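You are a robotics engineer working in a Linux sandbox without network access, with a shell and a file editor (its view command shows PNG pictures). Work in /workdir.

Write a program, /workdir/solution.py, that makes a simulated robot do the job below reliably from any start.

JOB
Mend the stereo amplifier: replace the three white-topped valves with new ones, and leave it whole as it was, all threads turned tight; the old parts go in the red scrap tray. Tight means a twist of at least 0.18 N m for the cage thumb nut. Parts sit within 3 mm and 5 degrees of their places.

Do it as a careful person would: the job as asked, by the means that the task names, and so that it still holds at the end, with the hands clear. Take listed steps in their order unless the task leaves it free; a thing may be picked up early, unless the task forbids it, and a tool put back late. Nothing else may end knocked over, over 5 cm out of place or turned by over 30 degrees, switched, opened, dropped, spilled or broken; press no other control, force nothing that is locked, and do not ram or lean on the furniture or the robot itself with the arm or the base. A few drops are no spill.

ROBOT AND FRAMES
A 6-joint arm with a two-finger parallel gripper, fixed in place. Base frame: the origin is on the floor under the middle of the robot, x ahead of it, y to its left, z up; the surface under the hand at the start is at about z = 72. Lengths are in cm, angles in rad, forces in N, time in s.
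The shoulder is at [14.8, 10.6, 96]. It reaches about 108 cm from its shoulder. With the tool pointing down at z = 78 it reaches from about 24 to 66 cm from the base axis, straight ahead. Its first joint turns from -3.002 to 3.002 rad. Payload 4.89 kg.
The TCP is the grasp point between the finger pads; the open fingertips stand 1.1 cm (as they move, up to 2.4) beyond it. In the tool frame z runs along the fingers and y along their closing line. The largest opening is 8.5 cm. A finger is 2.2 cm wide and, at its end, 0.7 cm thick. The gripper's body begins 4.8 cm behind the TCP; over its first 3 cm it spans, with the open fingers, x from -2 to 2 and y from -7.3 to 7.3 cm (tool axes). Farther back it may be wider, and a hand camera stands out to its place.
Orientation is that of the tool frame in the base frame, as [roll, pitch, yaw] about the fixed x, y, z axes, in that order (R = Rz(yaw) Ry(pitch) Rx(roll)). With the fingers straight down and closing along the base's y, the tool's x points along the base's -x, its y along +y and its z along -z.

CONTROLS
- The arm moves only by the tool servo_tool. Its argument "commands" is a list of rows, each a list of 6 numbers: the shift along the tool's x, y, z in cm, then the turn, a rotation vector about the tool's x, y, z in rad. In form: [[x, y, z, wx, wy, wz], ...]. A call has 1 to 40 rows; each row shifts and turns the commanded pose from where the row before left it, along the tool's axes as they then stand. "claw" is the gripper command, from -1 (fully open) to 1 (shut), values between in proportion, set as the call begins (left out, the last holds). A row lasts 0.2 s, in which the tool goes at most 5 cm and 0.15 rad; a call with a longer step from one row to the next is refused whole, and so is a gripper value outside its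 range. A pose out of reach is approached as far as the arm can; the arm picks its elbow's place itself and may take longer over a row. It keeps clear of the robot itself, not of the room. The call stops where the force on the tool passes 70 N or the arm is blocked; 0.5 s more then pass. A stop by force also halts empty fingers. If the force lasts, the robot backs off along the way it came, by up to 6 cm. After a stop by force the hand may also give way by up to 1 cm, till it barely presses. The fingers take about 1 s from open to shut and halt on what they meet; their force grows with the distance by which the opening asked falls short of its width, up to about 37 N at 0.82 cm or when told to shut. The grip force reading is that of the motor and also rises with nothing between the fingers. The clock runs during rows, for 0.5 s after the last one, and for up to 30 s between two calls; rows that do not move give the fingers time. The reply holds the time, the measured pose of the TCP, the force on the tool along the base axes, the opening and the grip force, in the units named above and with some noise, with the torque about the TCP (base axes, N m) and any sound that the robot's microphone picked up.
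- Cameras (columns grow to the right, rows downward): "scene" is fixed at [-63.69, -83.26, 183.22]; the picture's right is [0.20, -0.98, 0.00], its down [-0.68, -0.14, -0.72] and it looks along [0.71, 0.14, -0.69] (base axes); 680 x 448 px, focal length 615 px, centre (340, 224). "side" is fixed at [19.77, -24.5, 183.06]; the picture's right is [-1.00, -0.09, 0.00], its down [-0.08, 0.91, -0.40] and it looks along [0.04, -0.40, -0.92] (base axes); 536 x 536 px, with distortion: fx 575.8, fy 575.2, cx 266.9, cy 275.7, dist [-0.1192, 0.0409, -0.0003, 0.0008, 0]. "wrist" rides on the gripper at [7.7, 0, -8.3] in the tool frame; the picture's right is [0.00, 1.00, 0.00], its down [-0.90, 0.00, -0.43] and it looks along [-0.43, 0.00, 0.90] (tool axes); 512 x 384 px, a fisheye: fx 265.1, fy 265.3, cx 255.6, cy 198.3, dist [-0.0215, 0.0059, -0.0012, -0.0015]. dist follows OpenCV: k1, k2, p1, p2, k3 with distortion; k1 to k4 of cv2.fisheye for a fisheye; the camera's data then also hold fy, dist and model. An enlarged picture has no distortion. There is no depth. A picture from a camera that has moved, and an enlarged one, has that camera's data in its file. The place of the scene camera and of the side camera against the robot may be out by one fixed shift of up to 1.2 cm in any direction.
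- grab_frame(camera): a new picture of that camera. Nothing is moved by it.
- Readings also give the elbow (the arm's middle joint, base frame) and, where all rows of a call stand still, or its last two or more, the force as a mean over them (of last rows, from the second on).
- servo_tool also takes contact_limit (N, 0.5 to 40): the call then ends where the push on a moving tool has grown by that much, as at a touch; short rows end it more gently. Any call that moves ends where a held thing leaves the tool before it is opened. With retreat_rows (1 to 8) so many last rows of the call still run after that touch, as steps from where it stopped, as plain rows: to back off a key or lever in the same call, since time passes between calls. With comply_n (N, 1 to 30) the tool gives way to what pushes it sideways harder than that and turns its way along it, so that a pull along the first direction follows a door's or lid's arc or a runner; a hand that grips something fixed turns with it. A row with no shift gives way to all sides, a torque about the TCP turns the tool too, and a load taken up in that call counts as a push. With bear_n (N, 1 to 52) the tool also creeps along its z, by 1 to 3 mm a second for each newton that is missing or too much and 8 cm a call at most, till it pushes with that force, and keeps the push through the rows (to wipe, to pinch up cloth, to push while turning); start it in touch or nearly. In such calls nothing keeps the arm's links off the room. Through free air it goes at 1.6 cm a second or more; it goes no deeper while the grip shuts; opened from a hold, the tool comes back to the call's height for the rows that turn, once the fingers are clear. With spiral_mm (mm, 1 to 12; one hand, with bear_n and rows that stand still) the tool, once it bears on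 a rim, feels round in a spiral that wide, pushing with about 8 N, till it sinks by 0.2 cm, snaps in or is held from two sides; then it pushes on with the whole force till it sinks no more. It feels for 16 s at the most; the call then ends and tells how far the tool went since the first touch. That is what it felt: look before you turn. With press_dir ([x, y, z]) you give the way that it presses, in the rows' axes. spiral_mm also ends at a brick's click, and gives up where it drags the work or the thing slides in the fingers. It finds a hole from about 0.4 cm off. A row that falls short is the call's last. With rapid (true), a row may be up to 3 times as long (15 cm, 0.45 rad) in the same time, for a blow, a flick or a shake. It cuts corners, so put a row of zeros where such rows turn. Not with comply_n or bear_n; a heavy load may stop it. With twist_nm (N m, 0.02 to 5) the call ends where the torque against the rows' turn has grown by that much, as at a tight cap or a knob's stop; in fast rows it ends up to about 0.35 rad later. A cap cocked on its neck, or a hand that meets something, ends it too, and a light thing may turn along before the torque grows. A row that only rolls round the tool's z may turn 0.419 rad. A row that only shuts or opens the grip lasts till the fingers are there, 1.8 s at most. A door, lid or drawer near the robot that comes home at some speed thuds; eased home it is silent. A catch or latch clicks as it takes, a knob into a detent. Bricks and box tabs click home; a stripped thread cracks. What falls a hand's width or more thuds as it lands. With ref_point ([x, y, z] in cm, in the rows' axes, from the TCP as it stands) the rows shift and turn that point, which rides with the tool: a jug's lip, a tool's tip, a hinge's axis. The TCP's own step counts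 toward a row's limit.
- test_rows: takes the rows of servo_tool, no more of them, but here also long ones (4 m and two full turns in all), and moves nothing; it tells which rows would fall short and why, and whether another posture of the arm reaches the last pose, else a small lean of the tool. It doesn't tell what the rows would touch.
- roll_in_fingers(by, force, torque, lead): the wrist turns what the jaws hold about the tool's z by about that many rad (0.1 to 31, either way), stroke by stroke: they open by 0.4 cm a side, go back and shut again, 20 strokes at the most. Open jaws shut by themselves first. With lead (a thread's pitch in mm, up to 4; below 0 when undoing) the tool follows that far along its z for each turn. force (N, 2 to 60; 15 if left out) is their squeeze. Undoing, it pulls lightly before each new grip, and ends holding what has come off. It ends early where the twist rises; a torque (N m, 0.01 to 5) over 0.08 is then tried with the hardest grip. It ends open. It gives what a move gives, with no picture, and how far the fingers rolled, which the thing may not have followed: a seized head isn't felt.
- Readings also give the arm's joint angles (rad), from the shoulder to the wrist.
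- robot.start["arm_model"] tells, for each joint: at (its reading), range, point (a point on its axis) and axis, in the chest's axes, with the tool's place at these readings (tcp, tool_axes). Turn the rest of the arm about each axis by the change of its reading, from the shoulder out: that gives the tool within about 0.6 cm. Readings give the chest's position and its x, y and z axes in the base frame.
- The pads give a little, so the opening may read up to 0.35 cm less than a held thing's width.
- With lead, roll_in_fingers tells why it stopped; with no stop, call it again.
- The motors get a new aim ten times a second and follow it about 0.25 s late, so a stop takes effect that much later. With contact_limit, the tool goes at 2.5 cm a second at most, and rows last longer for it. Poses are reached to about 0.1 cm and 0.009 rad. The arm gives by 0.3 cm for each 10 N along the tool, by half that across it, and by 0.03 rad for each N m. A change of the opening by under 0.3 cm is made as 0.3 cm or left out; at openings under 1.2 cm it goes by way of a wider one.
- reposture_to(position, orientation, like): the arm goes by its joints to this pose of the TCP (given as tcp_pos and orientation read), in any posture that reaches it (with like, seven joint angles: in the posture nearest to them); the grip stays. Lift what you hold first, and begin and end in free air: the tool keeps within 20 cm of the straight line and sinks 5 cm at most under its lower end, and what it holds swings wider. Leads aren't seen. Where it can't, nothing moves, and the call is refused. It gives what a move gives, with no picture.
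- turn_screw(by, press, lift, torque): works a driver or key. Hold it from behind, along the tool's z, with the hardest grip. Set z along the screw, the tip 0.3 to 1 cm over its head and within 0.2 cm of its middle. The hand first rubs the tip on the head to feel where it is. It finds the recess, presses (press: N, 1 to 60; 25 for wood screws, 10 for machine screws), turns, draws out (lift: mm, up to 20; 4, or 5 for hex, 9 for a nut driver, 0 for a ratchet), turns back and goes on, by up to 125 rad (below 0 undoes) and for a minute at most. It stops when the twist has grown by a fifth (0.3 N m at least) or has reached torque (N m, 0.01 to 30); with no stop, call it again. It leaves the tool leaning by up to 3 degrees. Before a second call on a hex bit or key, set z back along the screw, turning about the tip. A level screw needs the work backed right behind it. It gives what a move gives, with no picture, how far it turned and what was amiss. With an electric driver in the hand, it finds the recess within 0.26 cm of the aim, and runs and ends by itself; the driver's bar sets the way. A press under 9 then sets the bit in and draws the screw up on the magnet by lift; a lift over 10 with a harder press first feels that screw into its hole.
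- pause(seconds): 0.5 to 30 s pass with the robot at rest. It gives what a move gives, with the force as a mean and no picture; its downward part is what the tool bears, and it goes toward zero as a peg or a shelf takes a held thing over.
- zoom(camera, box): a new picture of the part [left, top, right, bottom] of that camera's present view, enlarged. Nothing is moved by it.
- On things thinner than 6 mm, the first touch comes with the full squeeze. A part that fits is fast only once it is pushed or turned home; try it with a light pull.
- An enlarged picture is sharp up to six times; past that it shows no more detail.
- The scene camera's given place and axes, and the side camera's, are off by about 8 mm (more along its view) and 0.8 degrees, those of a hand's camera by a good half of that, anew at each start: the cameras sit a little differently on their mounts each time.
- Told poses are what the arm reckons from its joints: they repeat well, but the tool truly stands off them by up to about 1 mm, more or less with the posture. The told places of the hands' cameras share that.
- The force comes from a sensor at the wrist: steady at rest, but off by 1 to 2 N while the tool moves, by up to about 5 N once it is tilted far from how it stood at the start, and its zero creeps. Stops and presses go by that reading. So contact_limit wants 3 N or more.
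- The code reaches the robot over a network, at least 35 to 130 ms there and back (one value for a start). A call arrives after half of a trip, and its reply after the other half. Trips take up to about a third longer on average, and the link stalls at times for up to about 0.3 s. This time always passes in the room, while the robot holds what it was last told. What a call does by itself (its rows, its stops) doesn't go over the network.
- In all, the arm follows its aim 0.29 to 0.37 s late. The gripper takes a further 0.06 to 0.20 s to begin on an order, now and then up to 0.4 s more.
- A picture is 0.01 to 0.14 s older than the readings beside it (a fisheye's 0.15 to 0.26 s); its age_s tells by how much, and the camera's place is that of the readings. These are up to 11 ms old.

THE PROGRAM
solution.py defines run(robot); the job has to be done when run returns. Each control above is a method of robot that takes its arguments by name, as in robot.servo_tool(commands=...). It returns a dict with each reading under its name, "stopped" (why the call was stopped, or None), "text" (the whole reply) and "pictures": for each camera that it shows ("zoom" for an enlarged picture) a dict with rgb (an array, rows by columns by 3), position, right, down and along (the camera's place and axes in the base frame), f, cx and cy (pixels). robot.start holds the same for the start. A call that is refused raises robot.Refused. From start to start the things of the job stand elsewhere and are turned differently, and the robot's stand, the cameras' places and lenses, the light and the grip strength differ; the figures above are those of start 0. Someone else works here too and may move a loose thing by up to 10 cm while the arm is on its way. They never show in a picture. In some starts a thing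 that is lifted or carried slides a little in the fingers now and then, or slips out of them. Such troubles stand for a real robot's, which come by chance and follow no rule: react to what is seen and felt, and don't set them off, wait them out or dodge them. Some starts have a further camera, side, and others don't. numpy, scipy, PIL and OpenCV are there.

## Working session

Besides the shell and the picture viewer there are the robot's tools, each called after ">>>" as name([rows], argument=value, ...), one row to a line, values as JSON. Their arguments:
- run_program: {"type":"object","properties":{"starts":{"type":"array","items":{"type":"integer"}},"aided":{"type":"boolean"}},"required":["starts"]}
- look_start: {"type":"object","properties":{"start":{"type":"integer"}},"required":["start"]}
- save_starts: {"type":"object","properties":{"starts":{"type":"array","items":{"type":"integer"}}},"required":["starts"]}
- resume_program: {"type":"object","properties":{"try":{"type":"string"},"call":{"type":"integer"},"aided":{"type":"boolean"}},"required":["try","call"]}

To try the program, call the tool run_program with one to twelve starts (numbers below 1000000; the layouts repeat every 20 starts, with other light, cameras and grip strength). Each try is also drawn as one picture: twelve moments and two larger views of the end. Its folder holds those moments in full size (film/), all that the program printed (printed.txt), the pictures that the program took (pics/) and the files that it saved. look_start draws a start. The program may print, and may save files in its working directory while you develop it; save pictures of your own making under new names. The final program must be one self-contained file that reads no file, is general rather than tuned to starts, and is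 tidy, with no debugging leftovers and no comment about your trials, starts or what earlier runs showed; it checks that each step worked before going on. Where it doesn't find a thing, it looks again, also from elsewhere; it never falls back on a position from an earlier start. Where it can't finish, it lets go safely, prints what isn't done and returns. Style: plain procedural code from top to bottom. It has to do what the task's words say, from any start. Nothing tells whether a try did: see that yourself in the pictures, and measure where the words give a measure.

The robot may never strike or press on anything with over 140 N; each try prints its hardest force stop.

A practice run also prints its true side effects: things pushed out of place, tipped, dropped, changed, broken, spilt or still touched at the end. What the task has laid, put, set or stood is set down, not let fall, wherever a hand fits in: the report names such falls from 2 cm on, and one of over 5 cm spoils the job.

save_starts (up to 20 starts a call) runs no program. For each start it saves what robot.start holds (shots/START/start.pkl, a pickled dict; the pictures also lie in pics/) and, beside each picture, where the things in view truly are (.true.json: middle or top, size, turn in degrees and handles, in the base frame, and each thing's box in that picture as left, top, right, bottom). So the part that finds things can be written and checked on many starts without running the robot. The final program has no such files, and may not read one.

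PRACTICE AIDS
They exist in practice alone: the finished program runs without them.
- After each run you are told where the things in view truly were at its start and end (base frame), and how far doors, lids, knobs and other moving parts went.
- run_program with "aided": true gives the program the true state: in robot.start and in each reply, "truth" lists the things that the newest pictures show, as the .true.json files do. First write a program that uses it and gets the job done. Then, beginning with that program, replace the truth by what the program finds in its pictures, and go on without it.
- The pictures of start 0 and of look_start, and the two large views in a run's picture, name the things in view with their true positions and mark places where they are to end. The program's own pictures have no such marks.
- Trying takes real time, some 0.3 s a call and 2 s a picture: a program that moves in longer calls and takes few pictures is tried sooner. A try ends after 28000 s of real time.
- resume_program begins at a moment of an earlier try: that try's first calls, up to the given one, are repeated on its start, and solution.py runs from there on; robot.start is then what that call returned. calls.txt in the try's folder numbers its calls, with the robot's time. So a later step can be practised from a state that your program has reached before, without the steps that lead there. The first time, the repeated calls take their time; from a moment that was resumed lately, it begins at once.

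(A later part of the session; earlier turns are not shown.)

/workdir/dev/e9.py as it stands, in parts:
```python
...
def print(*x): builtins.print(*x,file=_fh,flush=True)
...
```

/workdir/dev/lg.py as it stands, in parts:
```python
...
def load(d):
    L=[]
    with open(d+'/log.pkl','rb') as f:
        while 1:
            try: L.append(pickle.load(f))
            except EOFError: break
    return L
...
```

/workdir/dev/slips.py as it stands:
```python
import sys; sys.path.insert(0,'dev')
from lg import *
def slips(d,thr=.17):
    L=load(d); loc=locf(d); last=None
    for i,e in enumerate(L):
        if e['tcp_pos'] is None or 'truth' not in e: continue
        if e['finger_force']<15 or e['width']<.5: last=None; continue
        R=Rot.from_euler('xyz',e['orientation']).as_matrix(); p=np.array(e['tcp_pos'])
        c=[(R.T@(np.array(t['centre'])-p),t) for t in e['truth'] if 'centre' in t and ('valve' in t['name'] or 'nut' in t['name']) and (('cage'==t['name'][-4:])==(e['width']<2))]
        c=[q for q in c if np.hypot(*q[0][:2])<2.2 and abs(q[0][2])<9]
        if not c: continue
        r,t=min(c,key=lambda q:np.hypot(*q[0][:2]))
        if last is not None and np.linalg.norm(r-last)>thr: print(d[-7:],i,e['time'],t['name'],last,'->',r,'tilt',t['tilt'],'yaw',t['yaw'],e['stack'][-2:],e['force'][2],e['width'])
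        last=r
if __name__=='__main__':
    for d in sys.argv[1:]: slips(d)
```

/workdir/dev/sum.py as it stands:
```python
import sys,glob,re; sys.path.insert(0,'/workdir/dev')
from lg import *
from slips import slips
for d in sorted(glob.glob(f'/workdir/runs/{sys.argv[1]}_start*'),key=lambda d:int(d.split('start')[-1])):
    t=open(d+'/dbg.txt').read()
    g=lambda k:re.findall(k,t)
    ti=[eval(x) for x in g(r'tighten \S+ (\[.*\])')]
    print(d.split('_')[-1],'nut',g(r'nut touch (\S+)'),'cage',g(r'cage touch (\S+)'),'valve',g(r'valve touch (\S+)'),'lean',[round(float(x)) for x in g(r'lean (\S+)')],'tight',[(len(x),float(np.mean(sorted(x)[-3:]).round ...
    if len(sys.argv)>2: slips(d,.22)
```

>>> run_program(starts=[22,32,39,21,40,41,43,44,46,49,50,53], aided=true)

```text
start 22: the program ran to its end; ended at 1180 s after 610 calls; force stops 0; side effects: none; picture: runs/020_start22/film.png
truly, at the start (base frame, cm): valve cage middle [26.2, -64.3, 86.4], turned -135.0 degrees; mirror-topped valve middle [58.7, -48.1, 79.6], turned -135.0 degrees; mirror-topped valve middle [54.8, -52.0, 79.6], turned -135.0 degrees; mirror-topped valve middle [24.5, -66.0, 84.4], turned -135.0 degrees; mirror-topped valve middle [50.9, -55.9, 79.6], turned -135.0 degrees; cage thumb nut middle [33.8, -56.7, 90.6], turned -135.0 degrees; cage thumb nut middle [18.5, -72.0, 90.6], turned -135.0 degrees; white-topped valve middle [31.1, -59.5, 84.4], turned -135.0 degrees; white-topped valve middle [27.8, -62.7, 84.4], turned -135.0 degrees; white-topped valve middle [21.3, -69.2, 84.4], turned -135.0 degrees; scrap top [13.1, -93.7, 75.2], turned -135.0 degrees
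truly, at the end (base frame, cm): valve cage middle [26.1, -64.4, 86.4], turned -135.0 degrees; mirror-topped valve middle [31.0, -59.5, 84.4], turned -135.0 degrees; mirror-topped valve middle [27.8, -62.7, 84.4], turned -135.0 degrees; mirror-topped valve middle [24.5, -66.0, 84.4], turned -135.0 degrees; mirror-topped valve middle [21.3, -69.2, 84.3], turned -135.0 degrees; cage thumb nut middle [33.8, -56.7, 90.6], turned -172.0 degrees; cage thumb nut middle [15.3, -61.3, 75.5], turned -116.0 degrees; white-topped valve middle [9.6, -97.9, 76.8], turned 46.0 degrees; white-topped valve middle [12.5, -94.3, 76.8], turned 46.0 degrees; white-topped valve middle [16.2, -90.4, 76.8], turned 46.0 degrees; scrap top [13.1, -93.7, 75.2], turned -135.0 degrees; stereo amplifier middle [28.6, -66.8, 83.1], turned -135.0 degrees; beige repair board middle [28.3, -66.5, 74.0], turned -135.0 degrees; leaflet middle [52.2, -86.4, 85.3], turned -127.0 degrees; red scrap tray middle [13.1, -93.7, 76.5], turned -135.0 degrees
truly, parts that move: badge press plunger slides from 0 (shut) to 31 (open) mm: -0 at the start, -0 to -0 on the way, -0 at the end; badge die slide slides from 0 (shut) to 100 (open) mm: 0 at the start, 0 to 0 on the way, 0 at the end
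mishap remove_nut (1,) a part slipped out of the fingers
mishap fit_nut (1,) a nut has moved
mishap fit_nut (1,) a nut has moved
mishap fit_nut (1,) a nut has moved
mishap fit_nut (1,) a nut has moved
mishap fit_nut (1,) a nut has moved
Stopped because a nut has moved. Not done: closing the amplifier.

start 32: the program ran to its end; ended at 1048 s after 558 calls; force stops 0; side effects: none; picture: runs/020_start32/film.png
truly, at the start (base frame, cm): valve cage middle [19.1, -57.3, 86.4], turned -135.0 degrees; mirror-topped valve middle [51.6, -41.0, 79.6], turned -135.0 degrees; mirror-topped valve middle [47.7, -44.9, 79.6], turned -135.0 degrees; mirror-topped valve middle [17.5, -58.9, 84.4], turned -135.0 degrees; mirror-topped valve middle [43.9, -48.8, 79.6], turned -135.0 degrees; cage thumb nut middle [26.7, -49.6, 90.6], turned -135.0 degrees; cage thumb nut middle [11.5, -64.9, 90.6], turned -135.0 degrees; white-topped valve middle [24.0, -52.4, 84.4], turned -135.0 degrees; white-topped valve middle [20.7, -55.6, 84.4], turned -135.0 degrees; white-topped valve middle [14.2, -62.2, 84.4], turned -135.0 degrees; scrap top [6.0, -86.6, 75.2], turned -135.0 degrees
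truly, at the end (base frame, cm): valve cage middle [19.1, -57.3, 86.4], turned -135.0 degrees; mirror-topped valve middle [24.0, -52.4, 84.4], turned -135.0 degrees; mirror-topped valve middle [20.7, -55.7, 84.3], turned -135.0 degrees; mirror-topped valve middle [17.5, -58.9, 84.4], turned -135.0 degrees; mirror-topped valve middle [14.2, -62.2, 84.4], turned -135.0 degrees; cage thumb nut middle [26.7, -49.6, 90.6], turned -160.0 degrees; cage thumb nut middle [36.2, -33.2, 75.5], turned -103.0 degrees; white-topped valve middle [2.8, -90.2, 76.8], turned -134.0 degrees; white-topped valve middle [5.8, -87.0, 76.8], turned 45.0 degrees; white-topped valve middle [9.3, -83.3, 76.8], turned -135.0 degrees; scrap top [6.0, -86.6, 75.2], turned -135.0 degrees; stereo amplifier middle [21.6, -59.8, 83.1], turned -135.0 degrees; beige repair board middle [21.2, -59.4, 74.0], turned -135.0 degrees; leaflet middle [40.4, -80.6, 85.3], turned -134.0 degrees; red scrap tray middle [6.0, -86.6, 76.5], turned -135.0 degrees
truly, parts that move: badge press plunger slides from 0 (shut) to 31 (open) mm: -0 at the start, -0 to -0 on the way, -0 at the end; badge die slide slides from 0 (shut) to 100 (open) mm: 0 at the start, 0 to 0 on the way, 0 at the end
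mishap fit_nut (1,) a nut has moved
mishap fit_nut (1,) there is no room for the hand at a nut
mishap fit_nut (1,) there is no room for the hand at a nut
mishap fit_nut (1,) there is no room for the hand at a nut
mishap fit_nut (1,) there is no room for the hand at a nut
Stopped because there is no room for the hand at a nut. Not done: closing the amplifier.

start 39: the program ran to its end; ended at 1134 s after 630 calls; force stops 0; side effects: none; picture: runs/020_start39/film.png
truly, at the start (base frame, cm): valve cage middle [26.2, -64.3, 86.4], turned -135.0 degrees; mirror-topped valve middle [58.7, -48.1, 79.6], turned -135.0 degrees; mirror-topped valve middle [54.8, -52.0, 79.6], turned -135.0 degrees; mirror-topped valve middle [24.5, -66.0, 84.4], turned -135.0 degrees; mirror-topped valve middle [50.9, -55.9, 79.6], turned -135.0 degrees; cage thumb nut middle [33.8, -56.7, 90.6], turned -135.0 degrees; cage thumb nut middle [18.5, -72.0, 90.6], turned -135.0 degrees; white-topped valve middle [31.0, -59.5, 84.4], turned -135.0 degrees; white-topped valve middle [27.8, -62.7, 84.4], turned -135.0 degrees; white-topped valve middle [21.3, -69.2, 84.4], turned -135.0 degrees; scrap top [13.1, -93.7, 75.2], turned -135.0 degrees; stereo amplifier middle [28.6, -66.8, 83.1], turned -135.0 degrees; beige repair board middle [28.3, -66.5, 74.0], turned -135.0 degrees
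truly, at the end (base frame, cm): valve cage middle [26.0, -64.2, 86.4], turned -135.0 degrees; mirror-topped valve middle [31.1, -59.5, 84.3], turned -135.0 degrees; mirror-topped valve middle [27.8, -62.7, 84.4], turned -135.0 degrees; mirror-topped valve middle [24.5, -66.0, 84.4], turned -135.0 degrees; mirror-topped valve middle [21.1, -69.2, 84.4], turned -134.0 degrees; cage thumb nut middle [33.8, -56.7, 90.6], turned -170.0 degrees; cage thumb nut middle [15.2, -61.2, 75.5], turned -124.0 degrees; white-topped valve middle [10.3, -97.2, 76.8], turned -134.0 degrees; white-topped valve middle [12.8, -93.9, 76.8], turned 46.0 degrees; white-topped valve middle [16.1, -90.2, 76.8], turned 45.0 degrees; scrap top [13.1, -93.7, 75.2], turned -135.0 degrees; stereo amplifier middle [28.6, -66.8, 83.1], turned -135.0 degrees; beige repair board middle [28.3, -66.5, 74.0], turned -135.0 degrees; leaflet middle [51.5, -87.1, 85.3], turned -126.0 degrees; red scrap tray middle [13.1, -93.7, 76.5], turned -135.0 degrees
truly, parts that move: badge press plunger slides from 0 (shut) to 31 (open) mm: -0 at the start, -0 to -0 on the way, -0 at the end; badge die slide slides from 0 (shut) to 100 (open) mm: 0 at the start, 0 to 0 on the way, 0 at the end
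mishap fit_nut (0,) a nut has moved
mishap fit_nut (0,) a nut has moved
mishap fit_nut (0,) a nut has moved
mishap fit_nut (0,) a nut has moved
mishap fit_nut (1,) a nut has moved
mishap fit_nut (1,) a nut has moved
mishap fit_nut (1,) a nut has moved
mishap fit_nut (1,) a nut has moved
mishap fit_nut (1,) a nut has moved
Stopped because a nut has moved. Not done: closing the amplifier.

start 21: the program ran to its end; ended at 1067 s after 558 calls; force stops 0; side effects: none; picture: runs/020_start21/film.png
truly, at the start (base frame, cm): valve cage middle [29.7, -46.7, 86.4], turned -135.0 degrees; mirror-topped valve middle [62.2, -30.4, 79.6], turned -135.0 degrees; mirror-topped valve middle [58.3, -34.3, 79.6], turned -135.0 degrees; mirror-topped valve middle [28.1, -48.3, 84.4], turned -135.0 degrees; mirror-topped valve middle [54.5, -38.2, 79.6], turned -135.0 degrees; cage thumb nut middle [37.3, -39.0, 90.6], turned -135.0 degrees; cage thumb nut middle [22.1, -54.3, 90.6], turned -135.0 degrees; white-topped valve middle [34.6, -41.8, 84.4], turned -135.0 degrees; white-topped valve middle [31.3, -45.0, 84.4], turned -135.0 degrees; white-topped valve middle [24.8, -51.5, 84.4], turned -135.0 degrees; scrap top [16.6, -76.0, 75.2], turned -135.0 degrees; polishing cloth middle [-23.8, -92.3, 74.0], its own corners [[-23.0, -95.4, 72.4], [-22.3, -102.5, 72.2], [-20.8, -89.0, 72.1], [-23.7, -79.7, 72.1]], 22% lying open
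truly, at the end (base frame, cm): valve cage middle [29.6, -46.6, 86.4], turned -135.0 degrees; mirror-topped valve middle [34.6, -41.8, 84.3], turned -135.0 degrees; mirror-topped valve middle [31.3, -45.0, 84.4], turned -135.0 degrees; mirror-topped valve middle [28.1, -48.3, 84.4], turned -135.0 degrees; mirror-topped valve middle [24.8, -51.5, 84.3], turned -135.0 degrees; cage thumb nut middle [37.3, -39.0, 90.6], turned -164.0 degrees; cage thumb nut middle [18.7, -43.5, 75.5], turned -125.0 degrees; white-topped valve middle [13.7, -79.7, 76.8], turned -134.0 degrees; white-topped valve middle [16.8, -76.1, 76.8], turned 46.0 degrees; white-topped valve middle [19.8, -72.6, 76.8], turned -134.0 degrees; scrap top [16.6, -76.0, 75.2], turned -135.0 degrees; stereo amplifier middle [32.2, -49.1, 83.1], turned -135.0 degrees; beige repair board middle [31.8, -48.8, 74.0], turned -135.0 degrees; leaflet middle [52.6, -74.0, 85.3], turned -132.0 degrees; red scrap tray middle [16.6, -76.0, 76.5], turned -135.0 degrees
truly, parts that move: badge press plunger slides from 0 (shut) to 31 (open) mm: -0 at the start, -0 to -0 on the way, -0 at the end; badge die slide slides from 0 (shut) to 100 (open) mm: 0 at the start, 0 to 0 on the way, 0 at the end
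mishap fit_nut (1,) a nut has moved
mishap fit_nut (1,) a nut has moved
mishap fit_nut (1,) a nut has moved
mishap fit_nut (1,) a nut has moved
mishap fit_nut (1,) a nut has moved
Stopped because a nut has moved. Not done: closing the amplifier.

start 40: the program ran to its end; ended at 887 s after 457 calls; force stops 0; side effects: none; picture: runs/020_start40/film.png
truly, at the start (base frame, cm): valve cage middle [22.6, -60.8, 86.4], turned -135.0 degrees; mirror-topped valve middle [55.2, -44.5, 79.6], turned -135.0 degrees; mirror-topped valve middle [51.3, -48.4, 79.6], turned -135.0 degrees; mirror-topped valve middle [21.0, -62.4, 84.4], turned -135.0 degrees; mirror-topped valve middle [47.4, -52.3, 79.6], turned -135.0 degrees; cage thumb nut middle [30.3, -53.2, 90.6], turned -135.0 degrees; cage thumb nut middle [15.0, -68.4, 90.6], turned -135.0 degrees; white-topped valve middle [27.5, -55.9, 84.4], turned -135.0 degrees; white-topped valve middle [24.3, -59.2, 84.4], turned -135.0 degrees; white-topped valve middle [17.8, -65.7, 84.4], turned -135.0 degrees; scrap top [9.6, -90.2, 75.2], turned -135.0 degrees
truly, at the end (base frame, cm): valve cage middle [22.6, -60.8, 86.4], turned -135.0 degrees; mirror-topped valve middle [27.5, -56.0, 84.4], turned -135.0 degrees; mirror-topped valve middle [24.3, -59.2, 84.4], turned -135.0 degrees; mirror-topped valve middle [21.0, -62.4, 84.4], turned -135.0 degrees; mirror-topped valve middle [17.8, -65.7, 84.4], turned -135.0 degrees; cage thumb nut middle [19.5, -49.8, 75.5], turned -139.0 degrees; cage thumb nut middle [11.7, -57.6, 75.5], turned -119.0 degrees; white-topped valve middle [5.6, -94.7, 76.8], turned 45.0 degrees; white-topped valve middle [9.7, -90.4, 76.8], turned 46.0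 degrees; white-topped valve middle [13.0, -86.9, 76.8], turned 46.0 degrees; scrap top [9.6, -90.2, 75.2], turned -135.0 degrees; stereo amplifier middle [25.1, -63.3, 83.1], turned -135.0 degrees; beige repair board middle [24.8, -62.9, 74.0], turned -135.0 degrees; leaflet middle [48.1, -82.7, 85.3], turned -137.0 degrees; red scrap tray middle [9.6, -90.2, 76.5], turned -135.0 degrees
truly, parts that move: badge press plunger slides from 0 (shut) to 31 (open) mm: -0 at the start, -0 to -0 on the way, -0 at the end; badge die slide slides from 0 (shut) to 100 (open) mm: 0 at the start, 0 to 0 on the way, 0 at the end
mishap fit_nut (0,) a nut has moved
mishap fit_nut (0,) a nut has moved
mishap fit_nut (0,) a nut has moved
mishap fit_nut (0,) a nut has moved
mishap fit_nut (0,) a nut has moved
Stopped because a nut has moved. Not done: closing the amplifier.

start 41: the program ran to its end; ended at 873 s after 457 calls; force stops 0; side effects: none; picture: runs/020_start41/film.png
truly, at the start (base frame, cm): valve cage middle [29.7, -46.7, 86.4], turned -135.0 degrees; mirror-topped valve middle [62.2, -30.4, 79.6], turned -135.0 degrees; mirror-topped valve middle [58.3, -34.3, 79.6], turned -135.0 degrees; mirror-topped valve middle [28.1, -48.3, 84.4], turned -135.0 degrees; mirror-topped valve middle [54.5, -38.2, 79.6], turned -135.0 degrees; cage thumb nut middle [37.3, -39.0, 90.6], turned -135.0 degrees; cage thumb nut middle [22.1, -54.3, 90.6], turned -135.0 degrees; white-topped valve middle [34.6, -41.8, 84.4], turned -135.0 degrees; white-topped valve middle [31.3, -45.0, 84.4], turned -135.0 degrees; white-topped valve middle [24.8, -51.5, 84.4], turned -135.0 degrees; scrap top [16.6, -76.0, 75.2], turned -135.0 degrees; polishing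 cloth middle [-23.8, -92.3, 74.0], its own corners [[-23.0, -95.4, 72.4], [-22.3, -102.5, 72.2], [-20.8, -89.0, 72.1], [-23.7, -79.7, 72.1]], 22% lying open
truly, at the end (base frame, cm): valve cage middle [29.7, -46.7, 86.4], turned -135.0 degrees; mirror-topped valve middle [34.6, -41.8, 84.4], turned -135.0 degrees; mirror-topped valve middle [31.3, -45.1, 84.4], turned -135.0 degrees; mirror-topped valve middle [28.1, -48.3, 84.4], turned -135.0 degrees; mirror-topped valve middle [24.8, -51.6, 84.4], turned -135.0 degrees; cage thumb nut middle [26.5, -35.7, 75.5], turned -150.0 degrees; cage thumb nut middle [18.7, -43.5, 75.5], turned -128.0 degrees; white-topped valve middle [13.8, -79.4, 76.8], turned -134.0 degrees; white-topped valve middle [16.5, -76.0, 76.8], turned -133.0 degrees; white-topped valve middle [20.4, -72.2, 76.8], turned -133.0 degrees; scrap top [16.6, -76.0, 75.2], turned -135.0 degrees; stereo amplifier middle [32.2, -49.1, 83.1], turned -135.0 degrees; beige repair board middle [31.8, -48.8, 74.0], turned -135.0 degrees; leaflet middle [52.6, -74.0, 85.3], turned -132.0 degrees; red scrap tray middle [16.6, -76.0, 76.5], turned -135.0 degrees
truly, parts that move: badge press plunger slides from 0 (shut) to 31 (open) mm: -0 at the start, -0 to -0 on the way, -0 at the end; badge die slide slides from 0 (shut) to 100 (open) mm: 0 at the start, 0 to 0 on the way, 0 at the end
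mishap fit_nut (0,) a nut has moved
mishap fit_nut (0,) a nut has moved
mishap fit_nut (0,) a nut has moved
mishap fit_nut (0,) a nut has moved
mishap fit_nut (0,) a nut has moved
Stopped because a nut has moved. Not done: closing the amplifier.

start 43: the program ran to its end; ended at 1194 s after 614 calls; force stops 0; side effects: none; picture: runs/020_start43/film.png
truly, at the start (base frame, cm): valve cage middle [26.2, -57.3, 86.4], turned -135.0 degrees; mirror-topped valve middle [58.7, -41.0, 79.6], turned -135.0 degrees; mirror-topped valve middle [54.8, -44.9, 79.6], turned -135.0 degrees; mirror-topped valve middle [24.5, -58.9, 84.4], turned -135.0 degrees; mirror-topped valve middle [50.9, -48.8, 79.6], turned -135.0 degrees; cage thumb nut middle [33.8, -49.6, 90.6], turned -135.0 degrees; cage thumb nut middle [18.5, -64.9, 90.6], turned -135.0 degrees; white-topped valve middle [31.1, -52.4, 84.4], turned -135.0 degrees; white-topped valve middle [27.8, -55.6, 84.4], turned -135.0 degrees; white-topped valve middle [21.3, -62.2, 84.4], turned -135.0 degrees; scrap top [13.1, -86.6, 75.2], turned -135.0 degrees; red scrap tray middle [13.1, -86.6, 76.5], turned -135.0 degrees
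truly, at the end (base frame, cm): valve cage middle [26.2, -57.2, 86.4], turned -135.0 degrees; mirror-topped valve middle [31.1, -52.4, 84.3], turned -135.0 degrees; mirror-topped valve middle [27.8, -55.6, 84.3], turned -135.0 degrees; mirror-topped valve middle [24.6, -58.9, 84.4], turned -135.0 degrees; mirror-topped valve middle [21.3, -62.1, 84.3], turned -135.0 degrees; cage thumb nut middle [33.8, -49.6, 90.6], turned -171.0 degrees; cage thumb nut middle [15.2, -54.0, 75.5], turned -122.0 degrees; white-topped valve middle [10.3, -90.1, 76.8], turned -134.0 degrees; white-topped valve middle [13.3, -86.8, 76.8], turned 46.0 degrees; white-topped valve middle [16.4, -83.4, 76.8], turned 45.0 degrees; scrap top [13.1, -86.6, 75.2], turned -135.0 degrees; stereo amplifier middle [28.7, -59.7, 83.1], turned -135.0 degrees; beige repair board middle [28.3, -59.4, 74.0], turned -135.0 degrees; leaflet middle [47.1, -83.4, 85.3], turned -143.0 degrees; red scrap tray middle [13.1, -86.6, 76.5], turned -135.0 degrees
truly, parts that move: badge press plunger slides from 0 (shut) to 31 (open) mm: -0 at the start, -0 to -0 on the way, -0 at the end; badge die slide slides from 0 (shut) to 100 (open) mm: 0 at the start, 0 to 0 on the way, 0 at the end
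mishap remove_cage () a part slipped out of the fingers
mishap fit_cage () the cage does not go over the studs
mishap fit_cage () something is in the way of the hand
mishap fit_nut (1,) a nut has moved
mishap fit_nut (1,) a nut has moved
mishap fit_nut (1,) a nut has moved
mishap fit_nut (1,) a nut has moved
mishap fit_nut (1,) a nut has moved
Stopped because a nut has moved. Not done: closing the amplifier.

start 44: the program ran to its end; ended at 1111 s after 567 calls; force stops 0; side effects: none; picture: runs/020_start44/film.png
truly, at the start (base frame, cm): valve cage middle [33.2, -57.3, 86.4], turned -135.0 degrees; mirror-topped valve middle [65.8, -41.0, 79.6], turned -135.0 degrees; mirror-topped valve middle [61.9, -44.9, 79.6], turned -135.0 degrees; mirror-topped valve middle [31.6, -58.9, 84.4], turned -135.0 degrees; mirror-topped valve middle [58.0, -48.8, 79.6], turned -135.0 degrees; cage thumb nut middle [40.9, -49.6, 90.6], turned -135.0 degrees; cage thumb nut middle [25.6, -64.9, 90.6], turned -135.0 degrees; white-topped valve middle [38.1, -52.4, 84.4], turned -135.0 degrees; white-topped valve middle [34.9, -55.6, 84.4], turned -135.0 degrees; white-topped valve middle [28.4, -62.1, 84.4], turned -135.0 degrees; scrap top [20.2, -86.6, 75.2], turned -135.0 degrees
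truly, at the end (base frame, cm): valve cage middle [33.2, -57.3, 86.4], turned -135.0 degrees; mirror-topped valve middle [38.1, -52.4, 84.3], turned -135.0 degrees; mirror-topped valve middle [34.9, -55.6, 84.4], turned -135.0 degrees; mirror-topped valve middle [31.6, -58.9, 84.4], turned -135.0 degrees; mirror-topped valve middle [28.2, -62.1, 84.4], turned -135.0 degrees; cage thumb nut middle [40.9, -49.6, 90.6], turned -168.0 degrees; cage thumb nut middle [25.6, -64.9, 90.6], turned -152.0 degrees; white-topped valve middle [17.1, -89.9, 76.8], turned -134.0 degrees; white-topped valve middle [20.2, -87.2, 76.8], turned 46.0 degrees; white-topped valve middle [23.7, -83.5, 76.8], turned -134.0 degrees; scrap top [20.2, -86.6, 75.2], turned -135.0 degrees; stereo amplifier middle [35.7, -59.7, 83.1], turned -135.0 degrees; beige repair board middle [35.4, -59.4, 74.0], turned -135.0 degrees; red scrap tray middle [20.2, -86.6, 76.5], turned -135.0 degrees; leaflet middle [58.2, -79.7, 85.3], turned -142.0 degrees
truly, parts that move: badge press plunger slides from 0 (shut) to 31 (open) mm: -0 at the start, -0 to -0 on the way, -0 at the end; badge die slide slides from 0 (shut) to 100 (open) mm: 0 at the start, 0 to 0 on the way, 0 at the end
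mishap fit_nut (1,) a nut has moved
The three valves are replaced and the amplifier is closed.

start 46: the program ran to its end; ended at 904 s after 484 calls; force stops 0; side effects: none; picture: runs/020_start46/film.png
truly, at the start (base frame, cm): valve cage middle [22.6, -46.7, 86.4], turned -135.0 degrees; mirror-topped valve middle [55.2, -30.4, 79.6], turned -135.0 degrees; mirror-topped valve middle [51.3, -34.3, 79.6], turned -135.0 degrees; mirror-topped valve middle [21.0, -48.3, 84.4], turned -135.0 degrees; mirror-topped valve middle [47.4, -38.2, 79.6], turned -135.0 degrees; cage thumb nut middle [30.3, -39.0, 90.6], turned -135.0 degrees; cage thumb nut middle [15.0, -54.3, 90.6], turned -135.0 degrees; white-topped valve middle [27.5, -41.8, 84.4], turned -135.0 degrees; white-topped valve middle [24.3, -45.0, 84.4], turned -135.0 degrees; white-topped valve middle [17.8, -51.5, 84.4], turned -135.0 degrees; scrap top [9.6, -76.0, 75.2], turned -135.0 degrees; stereo amplifier middle [25.1, -49.1, 83.1], turned -135.0 degrees
truly, at the end (base frame, cm): valve cage middle [22.6, -46.7, 86.4], turned -135.0 degrees; mirror-topped valve middle [27.5, -41.8, 84.4], turned -135.0 degrees; mirror-topped valve middle [24.2, -45.1, 84.4], turned -135.0 degrees; mirror-topped valve middle [21.0, -48.3, 84.4], turned -135.0 degrees; mirror-topped valve middle [17.7, -51.6, 84.4], turned -135.0 degrees; cage thumb nut middle [19.4, -35.7, 75.5], turned -142.0 degrees; cage thumb nut middle [11.6, -43.6, 75.5], turned -119.0 degrees; white-topped valve middle [7.2, -79.1, 76.8], turned -129.0 degrees; white-topped valve middle [10.0, -75.9, 76.8], turned -134.0 degrees; white-topped valve middle [13.1, -72.4, 76.8], turned -134.0 degrees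; scrap top [9.6, -76.0, 75.2], turned -135.0 degrees; stereo amplifier middle [25.1, -49.1, 83.1], turned -135.0 degrees; beige repair board middle [24.8, -48.8, 74.0], turned -135.0 degrees; leaflet middle [47.4, -70.8, 85.3], turned -138.0 degrees; red scrap tray middle [9.6, -76.0, 76.5], turned -135.0 degrees
truly, parts that move: badge press plunger slides from 0 (shut) to 31 (open) mm: -0 at the start, -0 to -0 on the way, -0 at the end; badge die slide slides from 0 (shut) to 100 (open) mm: 0 at the start, 0 to 0 on the way, 0 at the end
mishap fit_cage () the cage has moved
mishap fit_nut (0,) a nut has moved
mishap fit_nut (0,) a nut has moved
mishap fit_nut (0,) a nut has moved
mishap fit_nut (0,) a nut has moved
mishap fit_nut (0,) a nut has moved
Stopped because a nut has moved. Not done: closing the amplifier.

start 49: the program ran to its end; ended at 893 s after 460 calls; force stops 0; side effects: none; picture: runs/020_start49/film.png
truly, at the start (base frame, cm): valve cage middle [36.8, -60.8, 86.4], turned -135.0 degrees; mirror-topped valve middle [69.3, -44.5, 79.6], turned -135.0 degrees; mirror-topped valve middle [65.4, -48.4, 79.6], turned -135.0 degrees; mirror-topped valve middle [35.2, -62.4, 84.4], turned -135.0 degrees; mirror-topped valve middle [61.5, -52.3, 79.6], turned -135.0 degrees; cage thumb nut middle [44.4, -53.2, 90.6], turned -135.0 degrees; cage thumb nut middle [29.1, -68.4, 90.6], turned -135.0 degrees; white-topped valve middle [41.7, -55.9, 84.4], turned -135.0 degrees; white-topped valve middle [38.4, -59.2, 84.4], turned -135.0 degrees; white-topped valve middle [31.9, -65.7, 84.4], turned -135.0 degrees; scrap top [23.7, -90.2, 75.2], turned -135.0 degrees
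truly, at the end (base frame, cm): valve cage middle [36.7, -60.8, 86.4], turned -135.0 degrees; mirror-topped valve middle [41.7, -55.9, 84.4], turned -135.0 degrees; mirror-topped valve middle [38.4, -59.2, 84.4], turned -124.0 degrees; mirror-topped valve middle [35.2, -62.4, 84.4], turned -135.0 degrees; mirror-topped valve middle [31.7, -65.7, 84.4], turned -135.0 degrees; cage thumb nut middle [33.7, -49.9, 75.5], turned -150.0 degrees; cage thumb nut middle [25.8, -57.7, 75.5], turned -149.0 degrees; white-topped valve middle [20.4, -93.6, 76.8], turned 44.0 degrees; white-topped valve middle [23.6, -90.0, 76.8], turned -134.0 degrees; white-topped valve middle [26.8, -86.5, 76.8], turned -134.0 degrees; scrap top [23.7, -90.2, 75.2], turned -135.0 degrees; stereo amplifier middle [39.3, -63.3, 83.1], turned -135.0 degrees; beige repair board middle [38.9, -62.9, 74.0], turned -135.0 degrees; leaflet middle [57.9, -83.6, 85.3], turned -133.0 degrees; red scrap tray middle [23.7, -90.2, 76.5], turned -135.0 degrees
truly, parts that move: badge press plunger slides from 0 (shut) to 31 (open) mm: -0 at the start, -0 to -0 on the way, -0 at the end; badge die slide slides from 0 (shut) to 100 (open) mm: 0 at the start, 0 to 0 on the way, 0 at the end
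mishap fit_nut (0,) a nut has moved
mishap fit_nut (0,) a nut has moved
mishap fit_nut (0,) a nut has moved
mishap fit_nut (0,) a nut has moved
mishap fit_nut (0,) a nut has moved
Stopped because a nut has moved. Not done: closing the amplifier.

start 50: the program ran to its end; ended at 1184 s after 624 calls; force stops 0; side effects: none; picture: runs/020_start50/film.png
truly, at the start (base frame, cm): valve cage middle [29.7, -60.8, 86.4], turned -135.0 degrees; mirror-topped valve middle [62.2, -44.5, 79.6], turned -135.0 degrees; mirror-topped valve middle [58.3, -48.4, 79.6], turned -135.0 degrees; mirror-topped valve middle [28.1, -62.4, 84.4], turned -135.0 degrees; mirror-topped valve middle [54.5, -52.3, 79.6], turned -135.0 degrees; cage thumb nut middle [37.3, -53.2, 90.6], turned -135.0 degrees; cage thumb nut middle [22.1, -68.4, 90.6], turned -135.0 degrees; white-topped valve middle [34.6, -55.9, 84.4], turned -135.0 degrees; white-topped valve middle [31.3, -59.2, 84.4], turned -135.0 degrees; white-topped valve middle [24.8, -65.7, 84.4], turned -135.0 degrees; scrap top [16.6, -90.2, 75.2], turned -135.0 degrees; red scrap tray middle [16.6, -90.2, 76.5], turned -135.0 degrees
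truly, at the end (base frame, cm): valve cage middle [29.7, -60.8, 86.4], turned -135.0 degrees; mirror-topped valve middle [34.6, -56.0, 84.4], turned -135.0 degrees; mirror-topped valve middle [31.3, -59.2, 84.4], turned -135.0 degrees; mirror-topped valve middle [28.1, -62.4, 84.4], turned -135.0 degrees; mirror-topped valve middle [24.8, -65.7, 84.3], turned -135.0 degrees; cage thumb nut middle [37.4, -53.2, 90.6], turned -174.0 degrees; cage thumb nut middle [18.8, -57.8, 75.5], turned -129.0 degrees; white-topped valve middle [13.5, -93.9, 76.8], turned 46.0 degrees; white-topped valve middle [16.5, -90.2, 76.8], turned 46.0 degrees; white-topped valve middle [19.9, -86.9, 76.8], turned 46.0 degrees; scrap top [16.6, -90.2, 75.2], turned -135.0 degrees; stereo amplifier middle [32.2, -63.3, 83.1], turned -135.0 degrees; beige repair board middle [31.8, -62.9, 74.0], turned -135.0 degrees; leaflet middle [52.5, -84.5, 85.3], turned -131.0 degrees; red scrap tray middle [16.6, -90.2, 76.5], turned -135.0 degrees
truly, parts that move: badge press plunger slides from 0 (shut) to 31 (open) mm: -0 at the start, -0 to -0 on the way, -0 at the end; badge die slide slides from 0 (shut) to 100 (open) mm: 0 at the start, 0 to 0 on the way, 0 at the end
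mishap fit_nut (0,) a nut has moved
mishap fit_nut (0,) a nut has moved
mishap fit_nut (0,) a nut has moved
mishap fit_nut (1,) a nut has moved
mishap fit_nut (1,) a nut has moved
mishap fit_nut (1,) a nut has moved
mishap fit_nut (1,) a nut has moved
mishap fit_nut (1,) a nut has moved
Stopped because a nut has moved. Not done: closing the amplifier.

start 53: the program ran to its end; ended at 1118 s after 608 calls; force stops 0; side effects: none; picture: runs/020_start53/film.png
truly, at the start (base frame, cm): valve cage middle [19.1, -57.3, 86.4], turned -135.0 degrees; mirror-topped valve middle [51.6, -41.0, 79.6], turned -135.0 degrees; mirror-topped valve middle [47.7, -44.9, 79.6], turned -135.0 degrees; mirror-topped valve middle [17.5, -58.9, 84.4], turned -135.0 degrees; mirror-topped valve middle [43.9, -48.8, 79.6], turned -135.0 degrees; cage thumb nut middle [26.7, -49.6, 90.6], turned -135.0 degrees; cage thumb nut middle [11.5, -64.9, 90.6], turned -135.0 degrees; white-topped valve middle [24.0, -52.4, 84.4], turned -135.0 degrees; white-topped valve middle [20.7, -55.6, 84.4], turned -135.0 degrees; white-topped valve middle [14.2, -62.2, 84.4], turned -135.0 degrees; scrap top [6.0, -86.6, 75.2], turned -135.0 degrees; stereo amplifier middle [21.6, -59.7, 83.1], turned -135.0 degrees
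truly, at the end (base frame, cm): valve cage middle [19.1, -57.2, 86.4], turned -135.0 degrees; mirror-topped valve middle [24.0, -52.4, 84.4], turned -135.0 degrees; mirror-topped valve middle [20.8, -55.6, 84.3], turned -135.0 degrees; mirror-topped valve middle [17.5, -58.9, 84.4], turned -135.0 degrees; mirror-topped valve middle [14.2, -62.1, 84.3], turned -135.0 degrees; cage thumb nut middle [26.8, -49.6, 90.6], turned -152.0 degrees; cage thumb nut middle [8.2, -54.1, 75.5], turned -119.0 degrees; white-topped valve middle [3.0, -90.5, 76.8], turned 46.0 degrees; white-topped valve middle [6.0, -87.2, 76.8], turned 46.0 degrees; white-topped valve middle [9.6, -83.4, 76.8], turned -134.0 degrees; scrap top [6.0, -86.6, 75.2], turned -135.0 degrees; stereo amplifier middle [21.6, -59.7, 83.1], turned -135.0 degrees; beige repair board middle [21.2, -59.4, 74.0], turned -135.0 degrees; leaflet middle [40.2, -84.1, 85.3], turned -143.0 degrees; red scrap tray middle [6.0, -86.6, 76.5], turned -135.0 degrees
truly, parts that move: badge press plunger slides from 0 (shut) to 31 (open) mm: -0 at the start, -0 to -0 on the way, -0 at the end; badge die slide slides from 0 (shut) to 100 (open) mm: 0 at the start, 0 to 0 on the way, 0 at the end
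mishap fit_nut (0,) a nut has moved
mishap fit_nut (0,) a nut has moved
mishap fit_nut (0,) a nut has moved
mishap fit_nut (1,) a nut has moved
mishap fit_nut (1,) a nut has moved
mishap fit_nut (1,) a nut has moved
mishap fit_nut (1,) a nut has moved
mishap fit_nut (1,) a nut has moved
Stopped because a nut has moved. Not done: closing the amplifier.
```

```bash
cd /workdir && tail -32 runs/020_start40/dbg.txt; ls runs/020_start40/pics | tail -12; cat dev/off.py; cat dev/mont.py; cat dev/say.py dev/proxy.py
```

```text
[381] nut 0.53 [ -5.58 -10.04   1.4 ]
[382] room -1.57 [0.]
[387] rings (1.4, -0.6) 0.35 [ 0.03 -0.04  0.  ] [np.float64(1.435), np.float64(0.736), np.float64(0.33)]
[387] MISHAP a nut has moved None
[390] STEP fit_nut (0,) 787.9
[394] rings (1.4, 0) 0.25 [ 0.56 -0.77  0.  ] [np.float64(1.369)]
[398] overturned 0.53
[398] nut 0.53 [ -5.57 -10.04   1.4 ]
[399] room -1.57 [0.]
[404] rings (1.4, -0.6) 0.35 [ 0.02 -0.05  0.  ] [np.float64(1.443), np.float64(0.738), np.float64(0.33)]
[404] MISHAP a nut has moved None
[407] STEP fit_nut (0,) 812.6
[411] rings (1.4, 0) 0.26 [ 0.53 -0.8   0.  ] [np.float64(1.413)]
[415] overturned 0.52
[415] nut 0.52 [ -5.58 -10.03   1.4 ]
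[416] room -1.57 [0.]
[421] rings (1.4, -0.6) 0.35 [ 0.03 -0.01  0.  ] [np.float64(1.439), np.float64(0.73), np.float64(0.33)]
[421] MISHAP a nut has moved None
[424] STEP fit_nut (0,) 837.3
[428] rings (1.4, 0) 0.26 [ 0.53 -0.8   0.  ] [np.float64(1.393)]
[432] overturned 0.52
[432] nut 0.52 [ -5.57 -10.11   1.4 ]
[433] room -1.57 [0.]
[438] rings (1.4, -0.6) 0.35 [ 0.09 -0.08  0.  ] [np.float64(1.44), np.float64(0.76), np.float64(0.33)]
[438] MISHAP a nut has moved None
[441] STEP fit_nut (0,) 861.9
[445] rings (1.4, 0) 0.23 [ 0.2  -0.41  0.  ] [np.float64(1.364)]
[449] overturned 0.52
[449] nut 0.52 [ -5.58 -10.04   1.4 ]
[450] room -1.57 [0.]
[455] rings (1.4, -0.6) 0.34 [ 0.01 -0.04  0.  ] [np.float64(1.451), np.float64(0.733), np.float64(0.33)]
[455] MISHAP a nut has moved None
480_zoom.json
480_zoom.png
484_zoom.json
484_zoom.png
490_zoom.json
490_zoom.png
497_zoom.json
497_zoom.png
502_zoom.json
502_zoom.png
508_zoom.json
508_zoom.png
import sys,pickle,glob,time; sys.path.insert(0,'/workdir/dev')
DBG={}
exec(open('/workdir/src/a_head.py').read()); exec(open('/workdir/src/b_vision.py').read())
from lg import frame
def true(d):
    C,a=frame(d); return np.r_[C[:2],74.8,a]
def pk(d,n): return pickle.load(open(f'{d}/{n}.pkl','rb'))
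DIRS=sorted(glob.glob('/workdir/runs/008_start*'))+sorted(glob.glob('/workdir/runs/009_start*'))
wrap=lambda a:(a+np.pi)%(2*np.pi)-np.pi
import json,re
from PIL import Image
def pic(f):
    p={k:(np.array(v) if isinstance(v,list) else v) for k,v in json.load(open(f[:-4]+'.json')).items()}; p['rgb']=np.array(Image.open(f).convert('RGB')); return p
def mount_of(d):
    return np.array(re.findall(r'mount \[(.*?)\]',open(d+'/dbg.txt').read())[-1].split(),float)
import sys
from PIL import Image, ImageDraw
out,cols,size=sys.argv[1],int(sys.argv[2]),int(sys.argv[3]); fs=sys.argv[4:]
ims=[Image.open(f).convert('RGB') for f in fs]
ims=[im.resize((size,int(size*im.height/im.width)),Image.LANCZOS) for im in ims]
h=max(im.height for im in ims); rows=(len(ims)+cols-1)//cols
W=Image.new('RGB',(cols*size,rows*h))
for i,im in enumerate(ims):
    ImageDraw.Draw(im).text((3,3),fs[i].split('/')[-1] if len(set(f.split('/')[-1] for f in fs))>1 else fs[i],fill=(255,255,0)); W.paste(im,((i%cols)*size,(i//cols)*h))
W.save(out)


import pickle
DBG = {}
_fh = open('dbg.txt', 'a')
def say(*x): print('[%d]' % len(_LOG), *x, file=_fh, flush=True)


# ---- development wrapper (not part of the final program) ----
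import pickle as _pk, traceback as _tb, sys as _sys
_LOG = []
_WORDS = ('valve', 'nut', 'scrap', 'amp', 'tray')
def _keep(name, k, r):
    e = {q: r.get(q) for q in ('time', 'tcp_pos', 'orientation', 'force', 'torque', 'width', 'finger_force', 'joint angles', 'stopped', 'text')}
    e['call'] = name
    e['args'] = {q: (v if q != 'commands' else (len(v), np.round(np.sum(v, 0), 3).tolist())) for q, v in k.items()}
    f = _sys._getframe(2); st = []
    while f is not None and len(st) < 8 and f.f_code.co_name != 'run':
        st.append('%s:%d' % (f.f_code.co_name, f.f_lineno)); f = f.f_back
    e['stack'] = st
    T = r.get('truth')
    if T is not None:
        T = T if isinstance(T, list) else T['things']
        e['truth'] = [{q: t[q] for q in t if q != 'box'} for t in T if any(w in t['name'] for w in _WORDS)]
    e['pics'] = {c: {q: v for q, v in p.items() if q != 'rgb'} for c, p in (r.get('pictures') or {}).items()}
    _LOG.append(e)
    with open('log.pkl', 'ab') as fh: _pk.dump(e, fh)
class _Proxy:
    def __init__(s, robot): s._r = robot; s.start = robot.start; s.Refused = robot.Refused
    def __getattr__(s, name):
        f = getattr(s._r, name)
        def g(**k):
            r = f(**k); _keep(name, k, r); return r
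        return g
_run = run
def run(robot):
    _keep('start', {}, robot.start)
    _run(_Proxy(robot))
```

```bash
cd /workdir && python3 dev/sum.py 020 1; grep -h "^tray" runs/020_*/dbg.txt | sort | uniq -c
```

```text
start21 nut ['0.0'] cage ['0.82'] valve ['0.83', '0.68', '0.64', '0.65', '0.71', '0.71'] lean [57, 57, 57] tight [(13, 0.31)] minring 0.25
start21 361 725.0 valve cage [-0.08  0.01  6.38] -> [-0.11 -0.07  6.99] tilt 0 yaw -135.0 ['fit_cage:975', 'persist:1154'] -2.2 1.4
start21 388 779.0 cage thumb nut [-0.01  0.05  1.85] -> [0.   0.02 1.27] tilt 0 yaw -150.0 ['take_nut:792', 'fit_nut:895'] -0.8 2.68
start22 nut ['-0.03'] cage ['0.05'] valve ['0.66', '0.67', '0.64', '0.66', '0.73', '0.73'] lean [57, 57, 57] tight [(10, 0.21), (9, 0.3)] minring 0.32
start32 nut ['-0.03'] cage ['0.03'] valve ['0.78', '0.64', '0.68', '0.69', '0.7', '0.8'] lean [57, 57, 57] tight [(18, 0.28)] minring 0.11
start39 nut ['-0.04'] cage ['0.05'] valve ['0.81', '0.82', '0.73', '0.69', '0.69', '0.6', '0.64'] lean [57, 57, 57] tight [(8, 0.02), (9, 0.31)] minring 0.26
start39 145 282.9 valve cage [-0.01 -0.05  6.26] -> [-0.01 -0.08  6.83] tilt 0 yaw -135.0 ['remove_cage:968', 'persist:1154'] -1.9 1.39
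start39 458 855.6 cage thumb nut [ 0.08 -0.03  1.91] -> [-0.    0.01  2.17] tilt 3 yaw -150.0 ['fit_nut:895', 'persist:1154'] 1.5 2.67
start40 nut [] cage ['0.0'] valve ['0.6', '0.64', '0.69', '0.71', '0.68', '0.63'] lean [57, 57, 57] tight [] minring 0.23
start41 nut [] cage ['0.29'] valve ['0.73', '0.76', '0.7', '0.82', '0.69', '0.74'] lean [57, 57, 57] tight [] minring 0.32
start41 152 305.9 valve cage [0.01 0.03 6.14] -> [-0.04  0.02  6.47] tilt 0 yaw -135.0 ['remove_cage:968', 'persist:1154'] -2.3 1.36
start41 362 722.8 valve cage [-0.06 -0.04  6.22] -> [-0.04  0.02  6.46] tilt 0 yaw -135.0 ['fit_cage:975', 'persist:1154'] -2.5 1.36
start43 nut ['-0.04'] cage ['1.47', '0.01'] valve ['0.64', '0.67', '0.7', '0.66', '0.83', '0.67'] lean [57, 57, 57] tight [(9, 0.22), (10, 0.32)] minring 0.29
start43 166 332.4 valve cage [-0.04  0.02  6.12] -> [-0.04  0.01  6.48] tilt 0 yaw -135.0 ['remove_cage:968', 'persist:1154'] -2.4 1.37
start43 375 743.6 valve cage [-0.05  0.01  6.18] -> [-0.03 -0.03  7.71] tilt 0 yaw -135.0 ['fit_cage:972', 'persist:1154'] -2.1 1.41
start43 384 784.7 valve cage [-0.02 -0.04  7.57] -> [ 0.02 -0.01  7.93] tilt 1 yaw -136.0 ['let_go:673', 'persist:1152'] -1.4 1.41
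start44 nut ['-0.05', '0.05'] cage ['0.0'] valve ['0.65', '0.76', '0.68', '0.68', '0.68', '0.66', '0.71'] lean [57, 57, 57] tight [(19, 0.32), (18, 0.3)] minring 0.29
start46 nut [] cage ['-0.02'] valve ['0.7', '0.82', '0.74', '0.69', '0.76', '0.84'] lean [57, 57, 57] tight [] minring 0.0
start49 nut [] cage ['0.07'] valve ['0.63', '0.66', '0.69', '0.53', '0.56', '0.73', '0.65'] lean [57, 57, 57] tight [] minring 0.32
start50 nut ['-0.03'] cage ['0.04'] valve ['0.65', '0.66', '0.61', '0.61', '0.59', '0.66'] lean [57, 57, 57] tight [(12, 0.21), (11, 0.33)] minring 0.3
start53 nut ['0.0'] cage ['0.05'] valve ['0.69', '0.73', '0.7', '0.7', '0.89', '0.91'] lean [57, 57, 57] tight [(15, 0.24)] minring 0.3
```

```bash
cd /workdir && grep -h "\] tray " runs/020_*/dbg.txt | cut -d' ' -f2- | sort | uniq -c; grep -h "overturned" runs/020_*/dbg.txt | cut -d' ' -f3 | sort | uniq -c; grep -n "overturned" runs/019_start37/dbg.txt runs/018_start37/dbg.txt; head -30 runs/020_start40/calls.txt; grep -n "zoom" runs/020_start40/calls.txt | tail -20
```

```text
      1 tray 0.55 0.0
      4 tray 0.59 0.0
      1 tray 0.6 0.0
      1 tray 0.61 0.0
     11 tray 0.62 0.0
      2 tray 0.63 0.0
      3 tray 0.64 0.0
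      1 tray 0.67 0.0
      1 tray 0.79 0.0
      1 tray 0.81 0.0
      3 tray 0.82 0.0
      1 tray 0.85 0.0
      2 tray 0.87 0.0
      3 tray 0.9 0.0
      1 tray 0.92 0.0
      1 0
      1 0.37
      1 0.44
      3 0.45
      3 0.47
      3 0.49
      8 0.5
     11 0.51
     15 0.52
     23 0.53
     11 0.54
      4 0.55
      1 0.56
runs/019_start37/dbg.txt:5:[24] overturned 0
runs/019_start37/dbg.txt:10:[28] overturned 0.69
runs/019_start37/dbg.txt:14:[49] overturned 0.66
runs/019_start37/dbg.txt:18:[82] overturned 0.43
runs/018_start37/dbg.txt:3:[12] overturned 0
runs/018_start37/dbg.txt:8:[16] overturned 0.69
runs/018_start37/dbg.txt:14:[34] overturned 0.7
runs/018_start37/dbg.txt:20:[52] overturned 0.7
runs/018_start37/dbg.txt:26:[70] overturned 0.7
runs/018_start37/dbg.txt:32:[88] overturned 0.69
1 1.5 s test_rows
2 3.0 s servo_tool
3 4.6 s servo_tool
4 6.1 s servo_tool
5 7.7 s servo_tool
6 9.2 s servo_tool
7 11.6 s servo_tool
8 11.7 s grab_frame
9 14.6 s servo_tool
10 14.7 s zoom
11 14.8 s zoom
12 17.2 s servo_tool
13 17.4 s zoom
14 19.1 s servo_tool
15 20.7 s servo_tool
16 20.8 s zoom
17 23.6 s servo_tool
18 24.9 s servo_tool
19 25.0 s zoom
20 27.3 s servo_tool
21 27.5 s zoom
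22 30.2 s servo_tool
23 31.6 s servo_tool
24 31.7 s zoom
25 33.0 s servo_tool
26 34.8 s servo_tool
27 36.3 s servo_tool
28 36.5 s zoom
29 38.6 s servo_tool
30 41.1 s servo_tool
311:311 623.9 s zoom
314:314 628.1 s zoom
347:347 693.7 s zoom
349:349 696.2 s zoom
356:356 712.9 s zoom
376:376 768.0 s zoom
380:380 771.6 s zoom
386:386 782.4 s zoom
393:393 792.5 s zoom
397:397 796.1 s zoom
403:403 807.1 s zoom
410:410 817.4 s zoom
414:414 820.9 s zoom
420:420 831.8 s zoom
427:427 842.0 s zoom
431:431 845.6 s zoom
437:437 856.4 s zoom
444:444 866.9 s zoom
448:448 870.4 s zoom
454:454 881.3 s zoom
```

```bash
cd /workdir && ls runs/020_start40/pics | wc -l; ls runs/020_start40/pics | grep png | tail -22 | tr '\n' ' '; echo; ls runs/019_start37/pics | grep png | tr '\n' ' '; echo; cat runs/019_start37/dbg.txt | head -24; python3 - <<'E'
import pickle
f=open('runs/020_start40/log.pkl','rb');L=[]
while True:
    try:L.append(pickle.load(f))
    except EOFError:break
z=[(i,e['stack'][:3]) for i,e in enumerate(L) if e['pics'] and i>0]
print(len(z)); print(z[-8:])
import glob
print(len(glob.glob('runs/020_start40/pics/*.png')))
E
```

```text
112
319_zoom.png 323_zoom.png 359_zoom.png 362_zoom.png 396_zoom.png 399_zoom.png 406_zoom.png 427_zoom.png 431_zoom.png 438_zoom.png 445_zoom.png 449_zoom.png 455_zoom.png 462_zoom.png 466_zoom.png 473_zoom.png 480_zoom.png 484_zoom.png 490_zoom.png 497_zoom.png 502_zoom.png 508_zoom.png 
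445_wrist.png 464_zoom.png 468_zoom.png 469_zoom.png 470_zoom.png 471_zoom.png 472_zoom.png 478_zoom.png 493_zoom.png 505_zoom.png 528_zoom.png 534_zoom.png 538_zoom.png 
[8] touch 2.6 [ 0.02240673 -8.40608993  2.51      ] stopped in row 28: the force on the tool
[14] touch 6 [ 0.07190008 -8.42731276  6.04      ] stopped in row 28: the force on the tool
[16] STEP fit_nut (0,) 858.4
[20] rings (1.4, 0) 0.32 [ 0.63 -0.86  0.  ] [np.float64(1.397)]
[24] overturned 0
[24] nut 0 [ -5.02 -11.29   1.4 ]
[25] tile [-6. -8.  1.] 0.33 [-3.4 -2.1 16.5]
[26] tile [ 2. -8.  1.] 0.37 [ 4.6 -5.  16.5]
[27] tile [-14.  -8.   1.] 0.73 [-14.5  -7.8   1.4]
[28] overturned 0.69
[28] nut 0.69 [-14.62  -7.89   1.4 ]
[29] room -1.57 [-0.26]
[34] rings (1.4, -0.6) 0.62 [ 0.04 -0.04  0.  ] [np.float64(1.443), np.float64(0.74), np.float64(0.332)]
[49] overturned 0.66
[49] nut 0.66 [-28.91  -5.01   1.4 ]
[54] room 2.26 [-0.61  0.96]
[60] rings (1.4, -0.6) 0.67 [0.02 0.02 0.  ] [np.float64(1.431), np.float64(0.74), np.float64(0.323)]
[82] overturned 0.43
[82] nut 0.74 [-30.22  -3.38   1.4 ]
[83] room -1.57 [0.]
[88] rings (1.4, 0) 0.79 [0.02 0.01 0.  ] [np.float64(1.405), np.float64(0.331)]
[92] rings (1.4, 0) 0.78 [ 0.03 -0.04  0.  ] [np.float64(1.414), np.float64(0.334)]
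[92] nut in hand [-0.05 -0.    2.5 ]
[97] nut touch -0.01
53
[(414, ['look_closely:478', 'find_nut:703', 'take_nut:782']), (420, ['look_closely:478', 'rings_seen:484', 'pinch_nut:745']), (427, ['look_closely:478', 'rings_seen:484', 'grip_nut_on_stud:803']), (431, ['look_closely:478', 'find_nut:703', 'take_nut:782']), (437, ['look_closely:478', 'rings_seen:484', 'pinch_nut:745']), (444, ['look_closely:478', 'rings_seen:484', 'grip_nut_on_stud:803']), (448, ['look_closely:478', 'find_nut:703', 'take_nut:782']), (454, ['look_closely:478', 'rings_seen:484', 'pinch_nut:745'])]
56
```

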